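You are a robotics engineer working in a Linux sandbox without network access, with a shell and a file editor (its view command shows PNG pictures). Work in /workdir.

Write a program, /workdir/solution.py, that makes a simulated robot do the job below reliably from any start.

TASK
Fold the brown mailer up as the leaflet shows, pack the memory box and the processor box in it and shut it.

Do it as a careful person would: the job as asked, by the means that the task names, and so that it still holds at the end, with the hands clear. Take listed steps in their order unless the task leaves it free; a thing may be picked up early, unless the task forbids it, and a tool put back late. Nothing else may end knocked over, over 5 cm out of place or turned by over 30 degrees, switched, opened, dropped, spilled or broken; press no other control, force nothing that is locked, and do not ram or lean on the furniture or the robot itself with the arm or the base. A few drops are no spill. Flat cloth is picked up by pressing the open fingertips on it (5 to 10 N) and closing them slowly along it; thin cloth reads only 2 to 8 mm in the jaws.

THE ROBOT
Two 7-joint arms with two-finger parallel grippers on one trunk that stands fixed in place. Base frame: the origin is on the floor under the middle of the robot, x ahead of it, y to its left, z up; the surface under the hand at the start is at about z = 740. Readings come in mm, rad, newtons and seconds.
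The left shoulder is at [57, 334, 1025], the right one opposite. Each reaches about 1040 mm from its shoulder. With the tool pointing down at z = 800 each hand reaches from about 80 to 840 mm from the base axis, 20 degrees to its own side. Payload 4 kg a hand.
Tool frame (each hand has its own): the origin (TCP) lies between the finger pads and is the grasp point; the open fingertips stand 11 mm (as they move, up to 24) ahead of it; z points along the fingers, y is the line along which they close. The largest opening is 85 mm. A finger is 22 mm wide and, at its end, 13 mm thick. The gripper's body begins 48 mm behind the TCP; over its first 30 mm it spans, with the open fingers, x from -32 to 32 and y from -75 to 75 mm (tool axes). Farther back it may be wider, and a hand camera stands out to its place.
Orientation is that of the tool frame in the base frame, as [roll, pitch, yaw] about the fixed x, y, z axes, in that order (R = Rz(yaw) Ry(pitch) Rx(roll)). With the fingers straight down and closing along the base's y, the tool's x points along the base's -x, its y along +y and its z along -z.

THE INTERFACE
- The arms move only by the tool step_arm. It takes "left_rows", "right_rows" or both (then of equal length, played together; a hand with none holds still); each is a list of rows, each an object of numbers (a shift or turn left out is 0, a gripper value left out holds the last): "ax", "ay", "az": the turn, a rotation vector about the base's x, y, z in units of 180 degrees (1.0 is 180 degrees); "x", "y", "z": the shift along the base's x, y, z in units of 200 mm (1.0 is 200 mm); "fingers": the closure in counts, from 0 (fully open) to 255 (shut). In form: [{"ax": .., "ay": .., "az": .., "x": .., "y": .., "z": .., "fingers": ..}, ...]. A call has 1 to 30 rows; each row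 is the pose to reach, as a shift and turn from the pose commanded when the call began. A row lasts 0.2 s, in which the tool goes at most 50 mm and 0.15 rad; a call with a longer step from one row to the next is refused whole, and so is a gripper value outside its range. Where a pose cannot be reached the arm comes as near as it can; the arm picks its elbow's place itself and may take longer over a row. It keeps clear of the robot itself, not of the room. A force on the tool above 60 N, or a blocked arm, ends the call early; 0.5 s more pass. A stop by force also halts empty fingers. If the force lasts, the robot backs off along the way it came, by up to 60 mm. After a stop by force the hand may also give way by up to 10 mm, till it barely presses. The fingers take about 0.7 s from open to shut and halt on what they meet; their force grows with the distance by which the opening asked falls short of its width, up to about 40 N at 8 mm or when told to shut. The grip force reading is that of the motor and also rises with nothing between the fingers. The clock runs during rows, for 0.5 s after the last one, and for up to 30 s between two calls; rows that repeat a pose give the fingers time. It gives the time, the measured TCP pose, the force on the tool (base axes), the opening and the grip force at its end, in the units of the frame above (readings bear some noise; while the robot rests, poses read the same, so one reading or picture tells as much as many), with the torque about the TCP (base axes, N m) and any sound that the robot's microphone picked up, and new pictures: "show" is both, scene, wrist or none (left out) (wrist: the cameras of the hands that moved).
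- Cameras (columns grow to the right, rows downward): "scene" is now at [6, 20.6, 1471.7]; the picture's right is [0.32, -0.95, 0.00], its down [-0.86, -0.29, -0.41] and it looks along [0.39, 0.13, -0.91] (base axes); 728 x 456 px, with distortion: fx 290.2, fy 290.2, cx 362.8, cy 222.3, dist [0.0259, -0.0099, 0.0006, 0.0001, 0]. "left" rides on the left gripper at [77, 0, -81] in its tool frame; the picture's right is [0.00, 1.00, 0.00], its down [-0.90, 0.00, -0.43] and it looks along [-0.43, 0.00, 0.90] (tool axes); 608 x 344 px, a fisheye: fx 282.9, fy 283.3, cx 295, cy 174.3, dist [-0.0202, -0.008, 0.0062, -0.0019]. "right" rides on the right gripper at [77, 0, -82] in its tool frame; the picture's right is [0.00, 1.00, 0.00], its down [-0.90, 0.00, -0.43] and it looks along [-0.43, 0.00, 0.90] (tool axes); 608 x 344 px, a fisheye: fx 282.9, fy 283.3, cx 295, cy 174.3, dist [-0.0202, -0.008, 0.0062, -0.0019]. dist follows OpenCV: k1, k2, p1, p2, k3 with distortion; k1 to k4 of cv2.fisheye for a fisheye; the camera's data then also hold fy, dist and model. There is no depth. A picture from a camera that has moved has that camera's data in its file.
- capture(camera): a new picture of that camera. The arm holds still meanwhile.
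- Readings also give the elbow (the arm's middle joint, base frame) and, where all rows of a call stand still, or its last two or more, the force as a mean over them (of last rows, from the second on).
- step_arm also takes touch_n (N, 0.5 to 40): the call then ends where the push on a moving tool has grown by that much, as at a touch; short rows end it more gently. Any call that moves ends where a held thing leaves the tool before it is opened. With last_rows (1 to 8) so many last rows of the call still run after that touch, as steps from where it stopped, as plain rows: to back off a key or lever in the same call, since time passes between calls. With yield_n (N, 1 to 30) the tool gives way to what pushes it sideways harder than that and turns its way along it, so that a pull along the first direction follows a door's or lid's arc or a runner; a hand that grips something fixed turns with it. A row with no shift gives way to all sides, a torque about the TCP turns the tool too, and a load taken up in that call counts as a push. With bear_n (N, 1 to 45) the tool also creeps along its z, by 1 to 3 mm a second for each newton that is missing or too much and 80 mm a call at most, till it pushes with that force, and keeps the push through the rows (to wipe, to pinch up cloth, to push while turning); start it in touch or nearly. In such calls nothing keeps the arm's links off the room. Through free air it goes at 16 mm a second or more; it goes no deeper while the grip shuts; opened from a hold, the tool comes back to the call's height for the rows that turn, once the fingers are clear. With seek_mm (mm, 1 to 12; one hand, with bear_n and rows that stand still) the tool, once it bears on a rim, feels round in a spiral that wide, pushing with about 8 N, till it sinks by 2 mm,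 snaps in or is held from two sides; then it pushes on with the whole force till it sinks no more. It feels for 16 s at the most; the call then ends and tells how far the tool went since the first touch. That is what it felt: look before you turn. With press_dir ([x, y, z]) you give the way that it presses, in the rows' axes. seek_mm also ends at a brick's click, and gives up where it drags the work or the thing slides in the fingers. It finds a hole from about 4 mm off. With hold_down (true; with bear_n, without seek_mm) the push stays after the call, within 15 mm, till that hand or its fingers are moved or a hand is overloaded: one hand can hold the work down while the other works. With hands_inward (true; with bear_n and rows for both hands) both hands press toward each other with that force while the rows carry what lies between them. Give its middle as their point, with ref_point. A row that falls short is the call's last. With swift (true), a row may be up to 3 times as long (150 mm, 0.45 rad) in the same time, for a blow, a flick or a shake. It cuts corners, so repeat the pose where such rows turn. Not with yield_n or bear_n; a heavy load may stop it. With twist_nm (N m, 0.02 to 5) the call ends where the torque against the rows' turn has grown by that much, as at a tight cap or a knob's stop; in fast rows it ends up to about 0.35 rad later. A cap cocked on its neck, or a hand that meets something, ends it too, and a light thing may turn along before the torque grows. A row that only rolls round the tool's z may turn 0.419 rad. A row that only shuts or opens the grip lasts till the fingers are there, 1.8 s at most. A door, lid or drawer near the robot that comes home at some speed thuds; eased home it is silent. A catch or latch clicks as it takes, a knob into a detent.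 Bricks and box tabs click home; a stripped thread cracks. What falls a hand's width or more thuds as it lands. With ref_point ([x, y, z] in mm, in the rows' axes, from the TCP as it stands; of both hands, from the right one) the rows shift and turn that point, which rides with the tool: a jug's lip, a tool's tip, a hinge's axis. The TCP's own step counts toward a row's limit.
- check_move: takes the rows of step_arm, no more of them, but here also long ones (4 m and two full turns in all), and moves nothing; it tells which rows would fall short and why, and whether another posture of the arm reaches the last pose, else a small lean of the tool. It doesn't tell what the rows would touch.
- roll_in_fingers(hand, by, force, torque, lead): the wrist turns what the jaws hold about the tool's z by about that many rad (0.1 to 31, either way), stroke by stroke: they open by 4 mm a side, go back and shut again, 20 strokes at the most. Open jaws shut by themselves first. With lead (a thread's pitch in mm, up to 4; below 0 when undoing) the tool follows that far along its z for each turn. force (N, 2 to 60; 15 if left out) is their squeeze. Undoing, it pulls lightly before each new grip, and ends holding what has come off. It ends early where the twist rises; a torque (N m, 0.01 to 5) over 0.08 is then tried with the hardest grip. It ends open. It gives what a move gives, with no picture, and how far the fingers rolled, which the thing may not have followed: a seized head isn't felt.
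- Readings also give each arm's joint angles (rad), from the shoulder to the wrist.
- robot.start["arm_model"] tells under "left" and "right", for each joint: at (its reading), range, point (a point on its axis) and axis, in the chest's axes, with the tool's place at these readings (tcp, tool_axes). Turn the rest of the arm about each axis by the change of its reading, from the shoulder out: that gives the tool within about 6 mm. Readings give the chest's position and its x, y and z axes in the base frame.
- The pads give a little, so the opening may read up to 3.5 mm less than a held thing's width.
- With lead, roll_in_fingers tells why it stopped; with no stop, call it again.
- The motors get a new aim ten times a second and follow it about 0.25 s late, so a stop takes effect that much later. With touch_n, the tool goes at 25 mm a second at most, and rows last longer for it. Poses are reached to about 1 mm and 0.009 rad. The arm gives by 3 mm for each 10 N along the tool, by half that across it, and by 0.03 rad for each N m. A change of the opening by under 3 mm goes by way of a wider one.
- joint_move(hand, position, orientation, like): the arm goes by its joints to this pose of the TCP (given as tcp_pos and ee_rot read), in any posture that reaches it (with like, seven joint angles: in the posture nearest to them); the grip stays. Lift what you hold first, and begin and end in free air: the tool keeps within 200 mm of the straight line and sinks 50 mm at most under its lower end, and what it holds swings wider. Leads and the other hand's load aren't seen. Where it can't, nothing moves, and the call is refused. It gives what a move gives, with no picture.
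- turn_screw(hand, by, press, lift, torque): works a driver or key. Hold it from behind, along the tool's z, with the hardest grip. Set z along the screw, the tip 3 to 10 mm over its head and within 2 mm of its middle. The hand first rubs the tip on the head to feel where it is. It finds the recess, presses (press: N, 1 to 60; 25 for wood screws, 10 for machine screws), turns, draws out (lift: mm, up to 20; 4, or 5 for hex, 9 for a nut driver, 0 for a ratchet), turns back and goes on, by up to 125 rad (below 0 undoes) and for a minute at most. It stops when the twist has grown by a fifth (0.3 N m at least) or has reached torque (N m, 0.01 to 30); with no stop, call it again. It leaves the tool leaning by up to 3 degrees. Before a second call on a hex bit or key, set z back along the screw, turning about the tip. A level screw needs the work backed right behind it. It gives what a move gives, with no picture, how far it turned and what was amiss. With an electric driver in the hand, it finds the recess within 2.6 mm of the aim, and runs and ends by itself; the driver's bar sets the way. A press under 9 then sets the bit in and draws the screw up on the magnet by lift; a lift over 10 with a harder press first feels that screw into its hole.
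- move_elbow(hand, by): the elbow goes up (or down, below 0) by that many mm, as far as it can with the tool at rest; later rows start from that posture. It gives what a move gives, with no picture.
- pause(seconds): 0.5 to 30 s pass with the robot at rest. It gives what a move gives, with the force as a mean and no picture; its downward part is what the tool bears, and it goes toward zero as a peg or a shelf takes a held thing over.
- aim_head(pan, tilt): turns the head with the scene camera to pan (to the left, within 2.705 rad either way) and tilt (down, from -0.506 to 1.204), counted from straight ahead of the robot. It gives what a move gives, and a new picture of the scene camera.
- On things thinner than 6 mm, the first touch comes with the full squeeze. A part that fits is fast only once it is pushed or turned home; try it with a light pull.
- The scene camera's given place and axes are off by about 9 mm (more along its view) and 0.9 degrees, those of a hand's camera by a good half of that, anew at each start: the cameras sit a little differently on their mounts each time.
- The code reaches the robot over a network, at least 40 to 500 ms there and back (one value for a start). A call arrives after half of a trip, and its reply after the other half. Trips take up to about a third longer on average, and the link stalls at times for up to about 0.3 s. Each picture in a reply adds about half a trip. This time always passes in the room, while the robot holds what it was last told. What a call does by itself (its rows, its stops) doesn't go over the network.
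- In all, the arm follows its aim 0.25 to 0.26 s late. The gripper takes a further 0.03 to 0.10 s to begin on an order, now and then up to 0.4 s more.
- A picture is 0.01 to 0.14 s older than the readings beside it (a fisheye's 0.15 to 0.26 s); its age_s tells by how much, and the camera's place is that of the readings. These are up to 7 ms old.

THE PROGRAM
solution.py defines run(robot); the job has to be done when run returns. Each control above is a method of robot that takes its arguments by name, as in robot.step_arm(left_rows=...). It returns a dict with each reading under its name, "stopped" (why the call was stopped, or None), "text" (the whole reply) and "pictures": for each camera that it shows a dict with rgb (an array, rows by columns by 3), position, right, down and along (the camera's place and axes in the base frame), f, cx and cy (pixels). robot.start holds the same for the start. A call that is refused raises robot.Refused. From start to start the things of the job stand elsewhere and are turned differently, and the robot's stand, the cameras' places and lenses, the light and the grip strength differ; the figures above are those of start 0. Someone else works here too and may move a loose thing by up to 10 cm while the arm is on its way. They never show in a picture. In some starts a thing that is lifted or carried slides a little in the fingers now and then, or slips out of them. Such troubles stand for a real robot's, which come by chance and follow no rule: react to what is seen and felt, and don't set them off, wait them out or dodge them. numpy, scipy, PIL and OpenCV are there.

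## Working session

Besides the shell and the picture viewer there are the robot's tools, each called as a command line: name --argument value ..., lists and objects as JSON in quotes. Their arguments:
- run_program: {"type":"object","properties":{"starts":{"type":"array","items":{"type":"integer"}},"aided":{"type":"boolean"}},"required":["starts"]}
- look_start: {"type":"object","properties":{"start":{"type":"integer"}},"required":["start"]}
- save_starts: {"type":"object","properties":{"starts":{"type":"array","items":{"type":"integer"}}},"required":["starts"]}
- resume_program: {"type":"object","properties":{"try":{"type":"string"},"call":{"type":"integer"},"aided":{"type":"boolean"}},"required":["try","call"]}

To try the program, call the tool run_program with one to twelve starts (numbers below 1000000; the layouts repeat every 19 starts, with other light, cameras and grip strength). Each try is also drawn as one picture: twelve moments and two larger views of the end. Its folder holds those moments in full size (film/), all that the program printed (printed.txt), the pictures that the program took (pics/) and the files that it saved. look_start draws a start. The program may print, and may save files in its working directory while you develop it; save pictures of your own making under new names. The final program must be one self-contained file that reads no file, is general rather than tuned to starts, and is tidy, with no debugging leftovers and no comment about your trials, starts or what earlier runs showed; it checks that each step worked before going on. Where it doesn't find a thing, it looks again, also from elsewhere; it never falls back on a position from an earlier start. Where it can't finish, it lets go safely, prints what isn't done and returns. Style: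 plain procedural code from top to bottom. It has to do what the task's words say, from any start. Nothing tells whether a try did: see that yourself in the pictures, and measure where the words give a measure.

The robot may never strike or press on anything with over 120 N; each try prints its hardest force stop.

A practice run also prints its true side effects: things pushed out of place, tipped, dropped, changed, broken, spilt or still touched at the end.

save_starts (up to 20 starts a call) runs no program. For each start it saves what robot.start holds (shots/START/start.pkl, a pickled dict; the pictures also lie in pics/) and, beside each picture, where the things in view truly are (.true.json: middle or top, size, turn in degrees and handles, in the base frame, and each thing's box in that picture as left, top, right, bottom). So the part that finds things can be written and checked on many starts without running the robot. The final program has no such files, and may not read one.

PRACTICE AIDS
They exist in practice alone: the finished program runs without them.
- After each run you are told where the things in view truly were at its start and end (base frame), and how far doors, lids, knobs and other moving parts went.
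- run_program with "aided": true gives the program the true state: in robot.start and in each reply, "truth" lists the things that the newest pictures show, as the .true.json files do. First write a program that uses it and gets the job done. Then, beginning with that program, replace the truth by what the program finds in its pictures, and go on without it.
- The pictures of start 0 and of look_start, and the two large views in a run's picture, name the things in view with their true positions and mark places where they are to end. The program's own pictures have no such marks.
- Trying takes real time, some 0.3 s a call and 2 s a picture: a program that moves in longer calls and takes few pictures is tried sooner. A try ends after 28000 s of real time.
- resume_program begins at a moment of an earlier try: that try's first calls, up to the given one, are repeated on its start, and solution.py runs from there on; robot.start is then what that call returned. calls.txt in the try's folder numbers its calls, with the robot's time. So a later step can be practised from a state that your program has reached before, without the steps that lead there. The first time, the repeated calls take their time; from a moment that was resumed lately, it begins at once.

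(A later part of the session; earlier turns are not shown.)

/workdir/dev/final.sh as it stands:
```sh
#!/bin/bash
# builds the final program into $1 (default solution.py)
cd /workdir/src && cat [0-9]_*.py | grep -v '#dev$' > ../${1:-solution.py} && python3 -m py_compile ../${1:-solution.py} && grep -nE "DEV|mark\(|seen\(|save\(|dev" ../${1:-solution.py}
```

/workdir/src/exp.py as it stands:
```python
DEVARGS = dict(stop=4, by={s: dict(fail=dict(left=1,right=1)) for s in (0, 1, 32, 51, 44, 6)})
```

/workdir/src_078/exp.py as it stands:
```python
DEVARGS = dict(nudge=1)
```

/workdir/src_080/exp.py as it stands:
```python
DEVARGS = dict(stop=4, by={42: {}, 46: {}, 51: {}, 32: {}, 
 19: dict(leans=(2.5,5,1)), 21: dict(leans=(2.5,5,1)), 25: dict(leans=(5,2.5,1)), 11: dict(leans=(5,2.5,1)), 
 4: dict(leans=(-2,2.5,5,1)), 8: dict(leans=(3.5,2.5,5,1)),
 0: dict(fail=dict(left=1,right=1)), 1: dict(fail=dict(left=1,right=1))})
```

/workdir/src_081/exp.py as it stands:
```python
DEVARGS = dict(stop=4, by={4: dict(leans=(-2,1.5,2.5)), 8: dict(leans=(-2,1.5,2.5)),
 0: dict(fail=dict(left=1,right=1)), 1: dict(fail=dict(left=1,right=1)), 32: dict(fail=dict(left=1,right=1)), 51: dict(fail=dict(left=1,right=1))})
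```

```bash
cd /workdir; cat src/5_close.py src/6_run.py; cat src/shim.py
```

```text
# ---------------------------------------------------------------- the lid

LID_HINGE, LID_UP, LID_IN = vec(0, 56, 56.8), vec(0, cos(85), sin(85)), vec(0, -sin(85), cos(85))


def on_lid(u, up, inward=0):
    return LID_HINGE + u * U + up * LID_UP + inward * LID_IN


def from_side(hand, up=LID_UP, lean=75):
    """Tool axes that reach in from the hand's own side, with the jaws astride a panel that rises along up."""
    return axes(-SIDE[hand] * sin(lean) * U - cos(lean) * up, up)


def crimp_wing(hand):
    """Sweeps a wing over with the front finger and squeezes it against the lid."""
    def spot(out, inward):
        return at(on_lid(SIDE[hand] * (77.5 + out), 60, inward - 18), from_side(hand), vec(0, 0, 21.5), closure(36))

    move(hand, [spot(80, -22), spot(42, -22)], 30, 0)
    sweep = [spot(*p) for p in ((41.5, -11), (39, 1), (32, 14), (21, 23), (7, 27), (-7, 25), (-18, 21), (-28, 19))]
    expect(not move(hand, sweep, 9, touch_n=12), 'the %s wing did not give way' % hand)
    play({hand: [shifted(hand, vec(0, 0, 0), closure(width)) for width in (28, 20, 14, 12, 12, 12)]})
    mark('crimped')  #dev
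    grip(hand, closure(36), 3)
    move(hand, [spot(0, 21), spot(60, 19)], 15, 0)


def bend_flap():
    tool = axes(-LID_UP, -U)
    move('right', [at(on_lid(130, 165, -30), from_side('right'), fingers=SHUT), at(on_lid(10, 172, -52), tool),
                   at(on_lid(10, 130, -46), tool)], 40, 0)
    move('right', [at(on_lid(10, 99.6 + up, inward), tool) for up, inward in ((30, -5), (24, 10), (12, 22), (2, 26), (-5, 25))])
    mark('flap over')  #dev
    move('right', [at(on_lid(10, 120, 20), tool), at(on_lid(10, 160, 10), tool), at(on_lid(150, 160, 30), outward('right', 42))], 25, 0)


def at_flap_edge(u, above=0, fingers=None):
    along, normal = LID_UP * cos(55) + LID_IN * sin(55), LID_IN * cos(55) - LID_UP * sin(55)
    return at(on_lid(u, 99.6) + 33 * along - above * normal, from_side('right', along, 88), fingers=fingers)


def fold_right_wing_and_flap():
    """The left hand steadies the lid meanwhile."""
    watch('left')
    tool = from_side('left')
    move('left', [at(on_lid(-167, 50), tool, fingers=closure(40)), at(on_lid(-132, 45), tool), at(on_lid(-63.5, 30), tool)], 25)
    grip('left', SHUT)
    expect(gap('left') > 1, 'the lid could not be gripped')
    now.angles.update(back=86, lid=-1)
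    watch('right')
    if now.angles['right wing'] < 75:
        move('right', [at((170, 80, 200), from_side('right'))], 40, 0)
        crimp_wing('right')
    if now.angles['flap'] < 35:
        bend_flap()
    watch('right', {'right wing': 90, 'flap': 50})
    expect(now.angles['right wing'] > 70 and now.angles['flap'] > 30, 'the right wing and the flap did not stay folded')


def fold_left_wing():
    """The right hand steadies the flap meanwhile."""
    move('right', [at_flap_edge(150, 0, closure(40)), at_flap_edge(110), at_flap_edge(52)], 30)
    grip('right', SHUT)
    mark('flap pinched', gap('right'))  #dev
    expect(gap('right') > 1, 'the flap could not be gripped')
    if gap('left') > 1 and gap('left') < 10:
        grip('left', closure(36))
        move('left', [at(on_lid(-147, 50), from_side('left'))], 25, 0)
    watch('left')
    move('left', [at(on_lid(-160, 60, -20), from_side('left'))], 40, 0)
    crimp_wing('left')
    grip('right', closure(40))
    move('right', [at_flap_edge(120)], 25, 0)
    watch('left', {'left wing': 90, 'flap': 50, 'lid': 3})
    expect(now.angles['left wing'] > 70, 'the left wing did not stay folded')


def slope(angle):
    """The direction toward the front at an angle above the level."""
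    return vec(0, -cos(angle), sin(angle))


def astride(point, toward, width, lean=55):
    """The left jaws, coming from the side, with one fingertip at a point and the other at a distance from it."""
    tool = axes(sin(lean) * U - cos(lean) * vec(0, toward[2], -toward[1]), U)
    return at(point + toward * width / 2, tool, vec(-11, 0, tip_reach(width)), closure(width))


def at_lid_corner(lid, flap, u=-25, off=0):
    """One fingertip on the lid and one on the flap, so that the jaws set the angle between them."""
    corner = vec(u, 53, 57) + 99.6 * slope(lid)
    on_top = corner - 37 * slope(lid) + slope(lid + 90)
    across = corner + 28 * slope(lid - flap) + slope(lid - flap + 90) - on_top
    toward = across / length(across)
    return astride(on_top + off * slope(lid + 70), toward, length(across), np.interp(lid, [55, 92], [55, 72]))


def shut_lid():
    """Brings the lid down with the flap bent in far enough to pass the front wall, and presses it home."""
    come_down('right', at((150, -36, 100), outward('right', 80), HEEL, SHUT), 100)
    hold('right', (80, -36, 57), 80, 25, 70)
    look('left')
    rise = 180 - now.angles['back'] - now.angles['lid']
    way = [(lid, flap) for lid, flap in ((102, 40), (92, 42), (84, 46), (75, 52), (68, 62), (61, 75), (54, 88), (47, 98),
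                                         (40, 104), (33, 105), (27, 105), (21, 104)) if lid < max(rise + 22, 22)]
    move('left', [at_lid_corner(*way[0], -150, 12), at_lid_corner(*way[0], off=12)], 25, 0)
    move('left', [at_lid_corner(*pair) for pair in way])
    mark('lid down')  #dev
    let_up('right', 25)
    move('right', [shifted('right', vec(80, 0, 10)), shifted('right', vec(230, 0, 90))], 45, 0)
    move('left', [astride(vec(-15, 53, 57) + reach * slope(lid) + slope(lid + 90), slope(toward), width)
                  for lid, reach, toward, width in ((20, 62.6, -18, 48), (18, 62.6, -5, 56), (16, 64, 10, 60), (10, 68, 12, 50),
                                                    (4, 74, 12, 40))], 7)
    move('left', [shifted('left', -20 * UP)], 2, 0, touch_n=8)
    mark('lid pressed')  #dev
    went_home = fingertip('left')[2] < 73
    wait(5)
    move('left', [shifted('left', 60 * UP)], 8, 0)
    aside('left', 160, 110, 65)
    now.angles['flap'] = 90
    look('left', {'front': 88, 'back': 90, 'lid': 90})
    expect(went_home and now.angles['back'] + now.angles['lid'] > 168, 'the lid did not stay shut')


# ---------------------------------------------------------------- the job

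def persist(step, *arguments):
    """Runs a step. When it does not work, frees both hands, looks again and starts it anew."""
    for _ in range(4):
        now.second_look = ('left',)
        try:
            return step(*arguments)
        except (Trouble, now.robot.Refused):
            mark('TROUBLE', sys.exc_info()[1])  #dev
            let_go()
            if step in (get_ready, lay_out):
                for hand in HANDS:
                    stand_by(hand)
            else:
                watch(*now.second_look)
    return step(*arguments)


def get_ready():
    for hand in HANDS:
        stand_by(hand)
    now.robot.aim_head(pan=HEAD[0], tilt=HEAD[1])
    find_blank()
    feel_table()
    stand_by('right')
    calibrate()


def run(robot):
    now.robot, now.reply, now.aim = robot, robot.start, {}
    now.holding, now.ears_in, now.clicked = set(), set(), False
    now.table, now.place, now.angles = 740.0, vec(0, 0, 0), dict.fromkeys(CREASES, 0.0)
    now.mounts = {camera: np.zeros(6) for camera in MOUNT_SPREAD}
    for hand in HANDS:
        trust_readings(hand)
    jobs = [
        ('laying the blank out', [(get_ready,), (lay_out,)]),
        ('the front and back walls', [(raise_front_wall,), (raise_flap,), (fold_back_wall,), (make_room,), (fold_front_wall,)]),
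        ('the ears', [(fold_ears, 'left'), (fold_ears, 'right')]),
        ('the side walls', [(fold_side_wall, 'right'), (fold_side_wall, 'left')]),
        ('packing the memory box', [(pack, 'memory box', 2)]),
        ('packing the processor box', [(pack, 'processor box', 2 + BOX_HEIGHT)]),
        ('the wings and the flap', [(fold_right_wing_and_flap,), (fold_left_wing,)]),
        ('shutting the lid', [(shut_lid,)]),
    ]
    jobs = dev_jobs(robot, jobs)  #dev
    try:
        while jobs:
            for step in jobs[0][1]:
                persist(*step)
            save(str(DEV.total - len(jobs)))  #dev
            jobs.pop(0)
        print('The mailer is folded, packed and shut.')
    except (Trouble, robot.Refused) as trouble:
        print('Stopped: %s. Not done: %s.' % (trouble, ', '.join(name for name, _ in jobs)))
        with suppress(Trouble, robot.Refused):
            let_go()


# ================================================================ dev shim
import pickle, glob, os, time, sys
np.set_printoptions(precision=1, suppress=True, linewidth=200)
DEV = SimpleNamespace(n=0, T={}, log=None, aided=False, robot=None, shots=0)
SHORT = {'front wall': 'F', 'back wall': 'B', 'lid': 'Lid', 'tuck flap': 'Tk'}
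for _s in ('left', 'right'):
    for _k, _v in {'front ear': 'fe', 'back ear': 'be', 'outer wall': 'ow', 'wall top': 'wt', 'inner wall': 'iw', 'lid wing': 'wg'}.items():
        SHORT[_s + ' ' + _k] = _s[0].upper() + _v


def log(*a):
    print(*a, file=DEV.log, flush=True)


def truth_line(r):
    T = {t['name']: t for t in r.get('truth') or []}
    DEV.T.update(T); DEV.fresh = {**getattr(DEV, 'last', {}), **T}; DEV.last = T
    m = T.get('brown mailer')
    s = '(%.0f,%.0f,%.0f|%.0f,%d)' % (*m['centre'], m['yaw'], m['tilt']) if m else ''
    return s + ' ' + ' '.join('%s=%.0f' % (v, T['brown mailer ' + k]['now']) for k, v in SHORT.items()
                              if 'brown mailer ' + k in T and abs(T['brown mailer ' + k]['now']) > 2.5)


class Proxy:
    def __init__(self, robot):
        self.r = robot; self.start = robot.start; self.Refused = robot.Refused

    def __getattr__(self, name):
        def call(**kw):
            r = getattr(self.r, name)(**kw); DEV.n += 1
            keep = ' | '.join(l for l in r['text'].split('\n') if not l.startswith(('time:', 'left_', 'right_', 'chest', 'head pan', 'left joints', 'right joints', 'stops so far')))
            keep = keep.replace("the force on the tool changed by as much as was asked; the commanded pose now lies on the row's line, as far along as the tool got", 'TOUCH')
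            s = '[%d] %s %s' % (DEV.n, r.get('time', ''), name)
            if 'left_tcp_pos' in r:
                for h in HANDS:
                    if h + '_rows' in kw or kw.get('hand') == h or name == 'pause':
                        R = Rotation.from_euler('xyz', r[h + '_ee_rot']).as_matrix()
                        s += ' %s tip%s F%s g%.0f' % (h[0].upper(), to_mailer(vec(*r[h + '_tcp_pos']) + R @ TIP), vec(*r[h + '_contact_force']) @ yawed(now.place[2]), r[h + '_finger_gap'])
                with open('joints.txt', 'a') as f:
                    print(DEV.n, *[x for h in HANDS for x in list(r[h + '_tcp_pos']) + list(r[h + '_ee_rot']) + list(r[h + '_joint angles']) + list(r[h + '_elbow'])], file=f)
            if r.get('pictures'):
                s += ' TRUE ' + truth_line(r)
                DEV.shots += 1
                pickle.dump(dict(pictures=r['pictures'], truth=r.get('truth'), reply={k: v for k, v in now.reply.items() if k not in ('pictures', 'truth')}, place=now.place, n=DEV.n, angles=dict(getattr(now, 'angles', {})), mounts=getattr(now, 'mounts', None), table=now.table), open('shot_%03d.pkl' % DEV.n, 'wb'))
            log(s, keep)
            return r
        return call


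def mark(tag, *more):
    s = ''
    if DEV.aided and (tag in DEV.cams or DEV.cams.get('*')) and tag not in ('box', 'spot', 'spots', 'blank', 'target', 'table', 'inside', 'gripped'):
        for cam in (DEV.cams or {}).get(tag, (DEV.cams or {}).get('*', ['scene'])):
            s += ' ' + truth_line(now.robot.capture(camera=cam))
    f = ' '.join('%s%s' % (h[0].upper(), force(h)) for h in HANDS if length(force(h)) > 2.5)
    if tag == 'blank' and DEV.aided: s = '%s true%s' % (now.place, truth_line(dict(truth=list(DEV.last.values()))))
    log('## [%d]' % DEV.n, tag, *more, f, s)


def save(stage):
    pickle.dump({k: v for k, v in vars(now).items() if k not in ('robot', 'reply')}, open('state_%s.pkl' % stage, 'wb'))
    log('## STAGE', stage, 'call', DEV.n, 'time', now.reply.get('time'))


def dev_start(robot, resume=None, n=0, cams=None, **more):
    DEV.log = open('log.txt', 'w'); DEV.aided = 'truth' in robot.start; DEV.cams = {'*': ['scene']} if cams is None else cams; DEV.n = n
    truth_line(robot.start)
    now.robot = Proxy(robot); now.reply = robot.start; now.clicked = False; now.holding = set()
    now.place = vec(0, 0, 0); now.table = 740.0
    if resume:
        vars(now).update(pickle.load(open('/workdir/runs/%s_start%s/state_%s.pkl' % (resume[0], os.getcwd().split('start')[-1].split('_')[0], resume[1]), 'rb')))
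        if 'left_tcp_pos' not in now.reply:
            wait(0.5)
    else:
        now.aim = {}
        for h in HANDS:
            trust_readings(h)



KEYS = {'front': 'F', 'back': 'B', 'lid': 'Lid', 'flap': 'Tk'}
for _s in HANDS:
    for _k, _v in {'front ear': 'fe', 'back ear': 'be', 'outer': 'ow', 'top': 'wt', 'inner': 'iw', 'wing': 'wg'}.items():
        KEYS[_s + ' ' + _k] = _s[0].upper() + _v
INV = {v: 'brown mailer ' + k for k, v in SHORT.items()}


def seen(tag, agreement, expected, *more):
    s = ''
    if DEV.aided:
        m = DEV.T['brown mailer']; e = now.place - (*m['centre'][:2], m['yaw']); e[2] = wrap(e[2]); s = 'err(%.0f,%.0f,%.0f)' % tuple(e)
    for k, v in KEYS.items():
        t = DEV.fresh.get(INV[v], {}).get('now', now.angles[k]) if DEV.aided else now.angles[k]
        if k in expected or abs(t - now.angles[k]) > 7:
            s += ' %s=%.0f/%.0f' % (v, now.angles[k], t)
    log('## [%d] SEEN' % DEV.n, tag, '%.2f' % agreement, '(%.0f,%.0f,%.0f)' % tuple(now.place), s, *more)


def true_box(name):
    t = DEV.T.get(name)
    return 'true(%.0f,%.0f,%.0f|%.0f,%d)' % (*t['centre'], t['yaw'] % 180, t['tilt']) if t else ''


def dev_jobs(robot, jobs):
    DEVARGS.update(DEVARGS.get('by', {}).get(int(os.getcwd().split('start')[-1].split('_')[0]), {}))
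    dev_start(robot, **DEVARGS)
    jobs = jobs[:DEVARGS.get('stop')]; DEV.total = len(jobs)
    return jobs[int(DEVARGS['resume'][1]) + 1:] if 'resume' in DEVARGS else jobs
```

```bash
cd /workdir; echo 'DEVARGS = {}' > src/exp.py; cp -r src src_082; bash dev/final.sh; wc solution.py; python3 -m pyflakes solution.py 2>/dev/null; grep -n "sys\." solution.py; cp solution.py final_083.py
```

```text
 1327  7997 60525 solution.py
```

run_program --starts '[52,53,54,55,56,57,58,59,60,61,62,63]'

```text
start 52: the program ran to its end; ended at 901 s after 394 calls; force stops 0; side effects: none; picture: runs/083_start52/film.png
truly, at the start (base frame, mm): brown mailer middle [419.0, -227.0, 741.0], turned 167.0 degrees; memory box middle [270.0, -9.0, 748.0], turned -85.0 degrees; brown mailer inside top [418.0, -231.0, 742.0], turned 167.0 degrees; processor box middle [511.0, -61.0, 748.0], turned 59.0 degrees; large knob middle [483.0, 468.0, 748.0], turned -90.0 degrees; small knob middle [483.0, 410.0, 748.0], turned -90.0 degrees; small knob middle [483.0, 352.0, 748.0], turned -90.0 degrees; keypad case middle [348.0, 410.0, 757.0], turned -90.0 degrees; leaflet middle [737.0, 410.0, 873.0], turned -90.0 degrees; brown mailer left lid wing middle [480.0, -402.0, 741.0], turned to 0.0 degrees (shut 90.0, open 0.0); brown mailer tuck flap middle [369.0, -453.0, 741.0], turned to -0.0 degrees (shut 90.0, open 0.0); key switch middle [439.0, 266.0, 756.0], turned -90.0 degrees; key switch middle [395.0, 266.0, 756.0], turned -90.0 degrees; brown mailer lid middle [385.0, -380.0, 741.0], turned to -0.0 degrees (shut 90.0, open 0.0); brown mailer left back ear middle [505.0, -325.0, 741.0], turned to 0.0 degrees (shut 90.0, open 0.0); key switch middle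 [351.0, 266.0, 756.0], turned -90.0 degrees
truly, at the end (base frame, mm): brown mailer middle [405.0, -134.0, 741.0], turned -95.0 degrees; brown mailer left wall top middle [413.0, -51.0, 797.0], turned to 94.8 degrees (shut 90.0, open 0.0); brown mailer left outer wall middle [413.0, -48.0, 769.0], turned to 89.5 degrees (shut 90.0, open 0.0); brown mailer left inner wall middle [412.0, -54.0, 769.0], turned to 84.4 degrees (shut 90.0, open 0.0); brown mailer left lid wing middle [411.0, -58.0, 774.0], turned to 92.7 degrees (shut 90.0, open 0.0); key switch middle [439.0, 224.0, 756.0], turned -90.0 degrees; key switch middle [395.0, 224.0, 756.0], turned -90.0 degrees; brown mailer lid middle [405.0, -134.0, 795.0], turned to 91.0 degrees (shut 90.0, open 0.0); key switch middle [351.0, 224.0, 756.0], turned -90.0 degrees; brown mailer tuck flap middle [356.0, -130.0, 768.0], turned to 88.5 degrees (shut 90.0, open 0.0); brown mailer front wall middle [352.0, -129.0, 769.0], turned to 85.9 degrees (shut 90.0, open 0.0); brown mailer back wall middle [455.0, -139.0, 769.0], turned to 91.4 degrees (shut 90.0, open 0.0); switch holder middle [373.0, 245.0, 747.0], turned -90.0 degrees; key switch middle [307.0, 224.0, 756.0], turned -90.0 degrees; key switch middle [439.0, 266.0, 756.0], turned -90.0 degrees; key switch middle [395.0, 266.0, 756.0], turned -90.0 degrees
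truly, parts that move: brown mailer left lid wing turns from 90 (shut) to 0 (open) degrees: 0 at the start, -1.4 to 168.7 on the way, 92.7 at the end; brown mailer tuck flap turns from 90 (shut) to 0 (open) degrees: -0 at the start, -76.8 to 111.5 on the way, 88.5 at the end; brown mailer lid turns from 90 (shut) to 0 (open) degrees: -0 at the start, -13.6 to 91 on the way, 91 at the end; brown mailer left back ear turns from 90 (shut) to 0 (open) degrees: 0 at the start, -17.5 to 151.5 on the way, 89.5 at the end; brown mailer right lid wing turns from 90 (shut) to 0 (open) degrees: 0 at the start, 0 to 169.5 on the way, 93 at the end; brown mailer back wall turns from 90 (shut) to 0 (open) degrees: -0 at the start, -0.1 to 148.3 on the way, 91.4 at the end; brown mailer front wall turns from 90 (shut) to 0 (open) degrees: 0 at the start, -0.4 to 151.6 on the way, 85.9 at the end; brown mailer left outer wall turns from 90 (shut) to 0 (open) degrees: -0 at the start, -0.7 to 90.6 on the way, 89.5 at the end
The mailer is folded, packed and shut.

start 53: the program ran to its end; ended at 864 s after 374 calls; force stops 0; side effects: none; picture: runs/083_start53/film.png
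truly, at the start (base frame, mm): brown mailer middle [457.0, -1.0, 741.0], turned -124.0 degrees; memory box middle [620.0, 89.0, 750.0], turned -144.0 degrees; brown mailer inside top [461.0, -3.0, 742.0], turned -124.0 degrees; processor box middle [463.0, 165.0, 750.0], turned -9.0 degrees; brown mailer left inner wall middle [556.0, 143.0, 741.0], turned to -0.0 degrees (shut 90.0, open 0.0); brown mailer left front ear middle [453.0, 130.0, 741.0], turned to -0.0 degrees (shut 90.0, open 0.0); key switch middle [495.0, 374.0, 756.0], turned -90.0 degrees; brown mailer left wall top middle [539.0, 118.0, 741.0], turned to -0.0 degrees (shut 90.0, open 0.0); key switch middle [451.0, 374.0, 756.0], turned -90.0 degrees; key switch middle [539.0, 374.0, 756.0], turned -90.0 degrees; brown mailer right lid wing middle [532.0, -171.0, 741.0], turned to 0.0 degrees (shut 90.0, open 0.0); brown mailer left outer wall middle [522.0, 93.0, 741.0], turned to 0.0 degrees (shut 90.0, open 0.0); brown mailer right back ear middle [462.0, -132.0, 741.0], turned to 0.0 degrees (shut 90.0, open 0.0); brown mailer lid middle [587.0, -89.0, 741.0], turned to 0.0 degrees (shut 90.0, open 0.0); key switch middle [407.0, 374.0, 756.0], turned -90.0 degrees; brown mailer back wall middle [523.0, -45.0, 741.0], turned to -0.0 degrees (shut 90.0, open 0.0)
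truly, at the end (base frame, mm): brown mailer middle [435.0, -122.0, 741.0], turned -91.0 degrees; brown mailer left wall top middle [436.0, -39.0, 797.0], turned to 94.9 degrees (shut 90.0, open 0.0); brown mailer left outer wall middle [436.0, -36.0, 769.0], turned to 89.5 degrees (shut 90.0, open 0.0); brown mailer left inner wall middle [436.0, -42.0, 769.0], turned to 84.3 degrees (shut 90.0, open 0.0); brown mailer left lid wing middle [435.0, -46.0, 774.0], turned to 92.5 degrees (shut 90.0, open 0.0); brown mailer lid middle [435.0, -122.0, 795.0], turned to 91.0 degrees (shut 90.0, open 0.0); brown mailer back wall middle [485.0, -123.0, 769.0], turned to 91.4 degrees (shut 90.0, open 0.0); brown mailer front wall middle [384.0, -122.0, 769.0], turned to 89.0 degrees (shut 90.0, open 0.0); brown mailer right wall top middle [434.0, -206.0, 797.0], turned to 95.7 degrees (shut 90.0, open 0.0); brown mailer right inner wall middle [434.0, -203.0, 769.0], turned to 83.5 degrees (shut 90.0, open 0.0); brown mailer right outer wall middle [434.0, -208.0, 769.0], turned to 89.6 degrees (shut 90.0, open 0.0); key switch middle [451.0, 374.0, 756.0], turned -90.0 degrees; key switch middle [407.0, 374.0, 756.0], turned -90.0 degrees; key switch middle [495.0, 374.0, 756.0], turned -90.0 degrees; key switch middle [539.0, 374.0, 756.0], turned -90.0 degrees; rubber stamp middle [735.0, 215.0, 779.0], turned -100.0 degrees
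truly, parts that move: brown mailer left inner wall turns from 90 (shut) to 0 (open) degrees: -0 at the start, -0 to 135.3 on the way, 84.3 at the end; brown mailer left front ear turns from 90 (shut) to 0 (open) degrees: -0 at the start, -25.9 to 152.8 on the way, 89.4 at the end; brown mailer left wall top turns from 90 (shut) to 0 (open) degrees: -0 at the start, -0.4 to 97 on the way, 94.9 at the end; brown mailer right lid wing turns from 90 (shut) to 0 (open) degrees: 0 at the start, 0 to 167.5 on the way, 93.2 at the end; brown mailer left outer wall turns from 90 (shut) to 0 (open) degrees: 0 at the start, -0.3 to 90.6 on the way, 89.5 at the end; brown mailer right back ear turns from 90 (shut) to 0 (open) degrees: 0 at the start, -5.9 to 146 on the way, 90.6 at the end; brown mailer lid turns from 90 (shut) to 0 (open) degrees: 0 at the start, -12.1 to 91 on the way, 91 at the end; brown mailer back wall turns from 90 (shut) to 0 (open) degrees: -0 at the start, -0.1 to 148.3 on the way, 91.4 at the end
The mailer is folded, packed and shut.

start 54: the program ran to its end; ended at 993 s after 398 calls; force stops 0; side effects: none; picture: runs/083_start54/film.png
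truly, at the start (base frame, mm): brown mailer middle [388.0, -261.0, 741.0], turned -54.0 degrees; memory box middle [309.0, 65.0, 748.0], turned 50.0 degrees; brown mailer inside top [391.0, -259.0, 742.0], turned -54.0 degrees; processor box middle [424.0, 52.0, 748.0], turned -98.0 degrees; rubber stamp middle [635.0, 65.0, 779.0], turned -100.0 degrees; brown mailer right inner wall middle [489.0, -403.0, 741.0], turned to -0.0 degrees (shut 90.0, open 0.0); brown mailer right wall top middle [471.0, -379.0, 741.0], turned to -0.0 degrees (shut 90.0, open 0.0); brown mailer right outer wall middle [454.0, -354.0, 741.0], turned to -0.0 degrees (shut 90.0, open 0.0); brown mailer right back ear middle [512.0, -302.0, 741.0], turned to 0.0 degrees (shut 90.0, open 0.0); brown mailer right front ear middle [386.0, -392.0, 741.0], turned to -0.0 degrees (shut 90.0, open 0.0); key switch middle [439.0, 224.0, 756.0], turned -90.0 degrees; brown mailer right lid wing middle [573.0, -249.0, 741.0], turned to 0.0 degrees (shut 90.0, open 0.0); brown mailer left lid wing middle [459.0, -89.0, 741.0], turned to 0.0 degrees (shut 90.0, open 0.0); key switch middle [395.0, 224.0, 756.0], turned -90.0 degrees; key switch middle [439.0, 266.0, 756.0], turned -90.0 degrees; brown mailer back wall middle [452.0, -215.0, 741.0], turned to -0.0 degrees (shut 90.0, open 0.0)
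truly, at the end (base frame, mm): brown mailer left wall top middle [406.0, -54.0, 797.0], turned to 94.9 degrees (shut 90.0, open 0.0); brown mailer left outer wall middle [406.0, -52.0, 769.0], turned to 89.5 degrees (shut 90.0, open 0.0); brown mailer left inner wall middle [406.0, -57.0, 769.0], turned to 84.4 degrees (shut 90.0, open 0.0); brown mailer left lid wing middle [405.0, -62.0, 774.0], turned to 92.7 degrees (shut 90.0, open 0.0); brown mailer lid middle [401.0, -138.0, 795.0], turned to 91.0 degrees (shut 90.0, open 0.0); key switch middle [395.0, 224.0, 756.0], turned -90.0 degrees; key switch middle [439.0, 224.0, 756.0], turned -90.0 degrees; brown mailer front wall middle [350.0, -135.0, 769.0], turned to 89.0 degrees (shut 90.0, open 0.0); key switch middle [351.0, 224.0, 756.0], turned -90.0 degrees; brown mailer back wall middle [451.0, -141.0, 769.0], turned to 91.4 degrees (shut 90.0, open 0.0); key switch middle [307.0, 224.0, 756.0], turned -90.0 degrees; switch holder middle [373.0, 245.0, 747.0], turned -90.0 degrees; key switch middle [395.0, 266.0, 756.0], turned -90.0 degrees; key switch middle [439.0, 266.0, 756.0], turned -90.0 degrees; rubber stamp middle [635.0, 65.0, 779.0], turned -100.0 degrees; key switch middle [351.0, 266.0, 756.0], turned -90.0 degrees
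truly, parts that move: brown mailer right inner wall turns from 90 (shut) to 0 (open) degrees: -0 at the start, -0 to 129.5 on the way, 83.2 at the end; brown mailer right wall top turns from 90 (shut) to 0 (open) degrees: -0 at the start, -0.6 to 97.3 on the way, 96 at the end; brown mailer right outer wall turns from 90 (shut) to 0 (open) degrees: -0 at the start, -0.2 to 90.6 on the way, 89.6 at the end; brown mailer right back ear turns from 90 (shut) to 0 (open) degrees: 0 at the start, -6.2 to 146.6 on the way, 90.1 at the end; brown mailer right front ear turns from 90 (shut) to 0 (open) degrees: -0 at the start, -27.5 to 147.9 on the way, 89.5 at the end; brown mailer right lid wing turns from 90 (shut) to 0 (open) degrees: 0 at the start, 0 to 167 on the way, 92.4 at the end; brown mailer left lid wing turns from 90 (shut) to 0 (open) degrees: 0 at the start, -1.4 to 167.5 on the way, 92.7 at the end; brown mailer back wall turns from 90 (shut) to 0 (open) degrees: -0 at the start, -0.2 to 148.3 on the way, 91.4 at the end
The mailer is folded, packed and shut.

start 55: the program ran to its end; ended at 813 s after 367 calls; force stops 0; side effects: none; picture: runs/083_start55/film.png
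truly, at the start (base frame, mm): brown mailer middle [462.0, -250.0, 741.0], turned -20.0 degrees; memory box middle [344.0, 38.0, 748.0], turned -71.0 degrees; brown mailer inside top [463.0, -246.0, 742.0], turned -20.0 degrees; processor box middle [556.0, 68.0, 748.0], turned 128.0 degrees; brown mailer right front ear middle [535.0, -358.0, 741.0], turned to -0.0 degrees (shut 90.0, open 0.0); large knob middle [533.0, 518.0, 748.0], turned -90.0 degrees; brown mailer front wall middle [436.0, -324.0, 741.0], turned to 0.0 degrees (shut 90.0, open 0.0); small knob middle [533.0, 460.0, 748.0], turned -90.0 degrees; keypad case middle [398.0, 460.0, 757.0], turned -90.0 degrees; brown mailer right wall top middle [598.0, -298.0, 741.0], turned to -0.0 degrees (shut 90.0, open 0.0); brown mailer right outer wall middle [569.0, -288.0, 741.0], turned to -0.0 degrees (shut 90.0, open 0.0); brown mailer right inner wall middle [626.0, -308.0, 741.0], turned to -0.0 degrees (shut 90.0, open 0.0); small knob middle [533.0, 402.0, 748.0], turned -90.0 degrees; stapler arm middle [809.0, -445.0, 781.0], turned to -0.0 degrees (shut 0.0, open 9.0); stapler middle [810.0, -445.0, 756.0], turned 175.0 degrees; brown mailer left front ear middle [337.0, -287.0, 741.0], turned to -0.0 degrees (shut 90.0, open 0.0)
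truly, at the end (base frame, mm): brown mailer left wall top middle [417.0, -53.0, 797.0], turned to 95.0 degrees (shut 90.0, open 0.0); brown mailer left outer wall middle [417.0, -51.0, 769.0], turned to 89.5 degrees (shut 90.0, open 0.0); brown mailer left lid wing middle [416.0, -60.0, 774.0], turned to 89.9 degrees (shut 90.0, open 0.0); brown mailer left inner wall middle [417.0, -56.0, 769.0], turned to 84.3 degrees (shut 90.0, open 0.0); brown mailer lid middle [415.0, -137.0, 795.0], turned to 91.0 degrees (shut 90.0, open 0.0); brown mailer front wall middle [364.0, -136.0, 769.0], turned to 89.0 degrees (shut 90.0, open 0.0); brown mailer back wall middle [466.0, -138.0, 769.0], turned to 91.4 degrees (shut 90.0, open 0.0); key switch middle [401.0, 274.0, 756.0], turned -90.0 degrees; key switch middle [445.0, 274.0, 756.0], turned -90.0 degrees; key switch middle [357.0, 274.0, 756.0], turned -90.0 degrees; brown mailer right wall top middle [414.0, -221.0, 797.0], turned to 95.6 degrees (shut 90.0, open 0.0); switch holder middle [423.0, 295.0, 747.0], turned -90.0 degrees; brown mailer right outer wall middle [414.0, -223.0, 769.0], turned to 89.5 degrees (shut 90.0, open 0.0); brown mailer right inner wall middle [414.0, -218.0, 769.0], turned to 83.7 degrees (shut 90.0, open 0.0); key switch middle [401.0, 316.0, 756.0], turned -90.0 degrees; key switch middle [445.0, 316.0, 756.0], turned -90.0 degrees
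truly, parts that move: brown mailer right front ear turns from 90 (shut) to 0 (open) degrees: -0 at the start, -22.7 to 150.1 on the way, 89.4 at the end; brown mailer front wall turns from 90 (shut) to 0 (open) degrees: 0 at the start, 0 to 150.6 on the way, 89 at the end; brown mailer right wall top turns from 90 (shut) to 0 (open) degrees: -0 at the start, -0.7 to 97.1 on the way, 95.6 at the end; brown mailer right outer wall turns from 90 (shut) to 0 (open) degrees: -0 at the start, -0.2 to 90.5 on the way, 89.5 at the end; brown mailer right inner wall turns from 90 (shut) to 0 (open) degrees: -0 at the start, -0 to 128.1 on the way, 83.7 at the end; stapler arm turns from 0 (shut) to 9 (open) degrees: -0 at the start, -0 to -0 on the way, -0 at the end; brown mailer left front ear turns from 90 (shut) to 0 (open) degrees: -0 at the start, -22.7 to 155 on the way, 89.4 at the end; brown mailer back wall turns from 90 (shut) to 0 (open) degrees: -0 at the start, -0.2 to 148.3 on the way, 91.4 at the end
The mailer is folded, packed and shut.

start 56: the program ran to its end; ended at 688 s after 334 calls; force stops 0; side effects: none; picture: runs/083_start56/film.png
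truly, at the start (base frame, mm): brown mailer middle [567.0, -51.0, 741.0], turned -24.0 degrees; memory box middle [432.0, 186.0, 748.0], turned 150.0 degrees; brown mailer inside top [569.0, -47.0, 742.0], turned -24.0 degrees; processor box middle [430.0, 279.0, 748.0], turned -81.0 degrees; key switch middle [451.0, 424.0, 756.0], turned -90.0 degrees; key switch middle [495.0, 424.0, 756.0], turned -90.0 degrees; key switch middle [407.0, 424.0, 756.0], turned -90.0 degrees; key switch middle [539.0, 424.0, 756.0], turned -90.0 degrees; brown mailer left front ear middle [439.0, -78.0, 741.0], turned to -0.0 degrees (shut 90.0, open 0.0); switch holder middle [473.0, 445.0, 747.0], turned -90.0 degrees; brown mailer front wall middle [535.0, -122.0, 741.0], turned to 0.0 degrees (shut 90.0, open 0.0); key switch middle [451.0, 466.0, 756.0], turned -90.0 degrees; key switch middle [495.0, 466.0, 756.0], turned -90.0 degrees; brown mailer left lid wing middle [543.0, 134.0, 741.0], turned to 0.0 degrees (shut 90.0, open 0.0); key switch middle [407.0, 466.0, 756.0], turned -90.0 degrees; key switch middle [539.0, 466.0, 756.0], turned -90.0 degrees
truly, at the end (base frame, mm): brown mailer left wall top middle [472.0, -54.0, 797.0], turned to 95.0 degrees (shut 90.0, open 0.0); brown mailer left outer wall middle [472.0, -52.0, 769.0], turned to 89.5 degrees (shut 90.0, open 0.0); brown mailer left lid wing middle [471.0, -60.0, 774.0], turned to 88.9 degrees (shut 90.0, open 0.0); brown mailer left inner wall middle [472.0, -57.0, 769.0], turned to 84.2 degrees (shut 90.0, open 0.0); brown mailer lid middle [470.0, -138.0, 795.0], turned to 91.0 degrees (shut 90.0, open 0.0); brown mailer back wall middle [521.0, -139.0, 769.0], turned to 91.4 degrees (shut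 90.0, open 0.0); brown mailer front wall middle [419.0, -137.0, 769.0], turned to 88.2 degrees (shut 90.0, open 0.0); brown mailer right wall top middle [469.0, -222.0, 797.0], turned to 95.6 degrees (shut 90.0, open 0.0); brown mailer right outer wall middle [469.0, -224.0, 769.0], turned to 89.5 degrees (shut 90.0, open 0.0); brown mailer right inner wall middle [469.0, -219.0, 769.0], turned to 83.6 degrees (shut 90.0, open 0.0); rubber stamp middle [735.0, 265.0, 779.0], turned -100.0 degrees; key switch middle [495.0, 424.0, 756.0], turned -90.0 degrees; key switch middle [451.0, 424.0, 756.0], turned -90.0 degrees; leaflet middle [865.0, -28.0, 873.0], turned -85.0 degrees; key switch middle [539.0, 424.0, 756.0], turned -90.0 degrees; key switch middle [407.0, 424.0, 756.0], turned -90.0 degrees
truly, parts that move: brown mailer left front ear turns from 90 (shut) to 0 (open) degrees: -0 at the start, -24.7 to 153.8 on the way, 89.5 at the end; brown mailer front wall turns from 90 (shut) to 0 (open) degrees: 0 at the start, -0.4 to 151.3 on the way, 88.2 at the end; brown mailer left lid wing turns from 90 (shut) to 0 (open) degrees: 0 at the start, -1.2 to 161.9 on the way, 88.9 at the end; brown mailer back wall turns from 90 (shut) to 0 (open) degrees: -0 at the start, -0.1 to 147.5 on the way, 91.4 at the end; brown mailer right outer wall turns from 90 (shut) to 0 (open) degrees: -0 at the start, -0.2 to 90.5 on the way, 89.5 at the end; brown mailer right back ear turns from 90 (shut) to 0 (open) degrees: 0 at the start, -1.2 to 144.6 on the way, 90.5 at the end; brown mailer left outer wall turns from 90 (shut) to 0 (open) degrees: -0 at the start, -0.3 to 90.6 on the way, 89.5 at the end; brown mailer left back ear turns from 90 (shut) to 0 (open) degrees: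 0 at the start, -14.2 to 150.8 on the way, 89.5 at the end
The mailer is folded, packed and shut.

start 57: the program ran to its end; ended at 715 s after 341 calls; force stops 0; side effects: none; picture: runs/083_start57/film.png
truly, at the start (base frame, mm): brown mailer middle [382.0, -87.0, 741.0], turned -55.0 degrees; memory box middle [308.0, 269.0, 748.0], turned -96.0 degrees; brown mailer inside top [386.0, -84.0, 742.0], turned -55.0 degrees; processor box middle [418.0, 173.0, 748.0], turned 90.0 degrees; rubber stamp middle [635.0, 265.0, 779.0], turned -100.0 degrees; brown mailer left lid wing middle [455.0, 85.0, 741.0], turned to 0.0 degrees (shut 90.0, open 0.0); brown mailer right back ear middle [507.0, -128.0, 741.0], turned to 0.0 degrees (shut 90.0, open 0.0); brown mailer right outer wall middle [448.0, -180.0, 741.0], turned to -0.0 degrees (shut 90.0, open 0.0); brown mailer back wall middle [447.0, -41.0, 741.0], turned to -0.0 degrees (shut 90.0, open 0.0); brown mailer tuck flap middle [571.0, 47.0, 741.0], turned to -0.0 degrees (shut 90.0, open 0.0); key switch middle [439.0, 424.0, 756.0], turned -90.0 degrees; brown mailer right wall top middle [466.0, -204.0, 741.0], turned to -0.0 degrees (shut 90.0, open 0.0); brown mailer left back ear middle [385.0, 44.0, 741.0], turned to 0.0 degrees (shut 90.0, open 0.0); brown mailer right inner wall middle [483.0, -229.0, 741.0], turned to -0.0 degrees (shut 90.0, open 0.0); key switch middle [395.0, 424.0, 756.0], turned -90.0 degrees; brown mailer right front ear middle [380.0, -218.0, 741.0], turned to -0.0 degrees (shut 90.0, open 0.0)
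truly, at the end (base frame, mm): brown mailer left wall top middle [410.0, -53.0, 797.0], turned to 94.9 degrees (shut 90.0, open 0.0); brown mailer left outer wall middle [410.0, -51.0, 769.0], turned to 89.5 degrees (shut 90.0, open 0.0); brown mailer left lid wing middle [409.0, -60.0, 774.0], turned to 91.0 degrees (shut 90.0, open 0.0); brown mailer left inner wall middle [410.0, -56.0, 769.0], turned to 84.3 degrees (shut 90.0, open 0.0); brown mailer lid middle [408.0, -137.0, 795.0], turned to 91.0 degrees (shut 90.0, open 0.0); brown mailer tuck flap middle [358.0, -136.0, 768.0], turned to 88.5 degrees (shut 90.0, open 0.0); brown mailer front wall middle [354.0, -136.0, 769.0], turned to 84.9 degrees (shut 90.0, open 0.0); brown mailer back wall middle [458.0, -138.0, 769.0], turned to 91.4 degrees (shut 90.0, open 0.0); brown mailer right wall top middle [406.0, -221.0, 797.0], turned to 95.8 degrees (shut 90.0, open 0.0); brown mailer right outer wall middle [406.0, -223.0, 769.0], turned to 89.6 degrees (shut 90.0, open 0.0); brown mailer right inner wall middle [406.0, -218.0, 769.0], turned to 83.5 degrees (shut 90.0, open 0.0); rubber stamp middle [635.0, 265.0, 779.0], turned -100.0 degrees; leaflet middle [770.0, -21.0, 873.0], turned -91.0 degrees; key switch middle [395.0, 424.0, 756.0], turned -90.0 degrees; key switch middle [439.0, 424.0, 756.0], turned -90.0 degrees; key switch middle [351.0, 424.0, 756.0], turned -90.0 degrees
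truly, parts that move: brown mailer left lid wing turns from 90 (shut) to 0 (open) degrees: 0 at the start, -1.4 to 167.1 on the way, 91 at the end; brown mailer right back ear turns from 90 (shut) to 0 (open) degrees: 0 at the start, -5.5 to 143.7 on the way, 90 at the end; brown mailer right outer wall turns from 90 (shut) to 0 (open) degrees: -0 at the start, -0.2 to 90.5 on the way, 89.6 at the end; brown mailer back wall turns from 90 (shut) to 0 (open) degrees: -0 at the start, -0 to 148.1 on the way, 91.4 at the end; brown mailer tuck flap turns from 90 (shut) to 0 (open) degrees: -0 at the start, -77.6 to 109.2 on the way, 88.5 at the end; brown mailer right wall top turns from 90 (shut) to 0 (open) degrees: -0 at the start, -0.4 to 97.2 on the way, 95.8 at the end; brown mailer left back ear turns from 90 (shut) to 0 (open) degrees: 0 at the start, -16.9 to 153.5 on the way, 89.5 at the end; brown mailer right inner wall turns from 90 (shut) to 0 (open) degrees: -0 at the start, -0 to 128.4 on the way, 83.5 at the end
The mailer is folded, packed and shut.

start 58: the program ran to its end; ended at 710 s after 342 calls; force stops 0; side effects: none; picture: runs/083_start58/film.png
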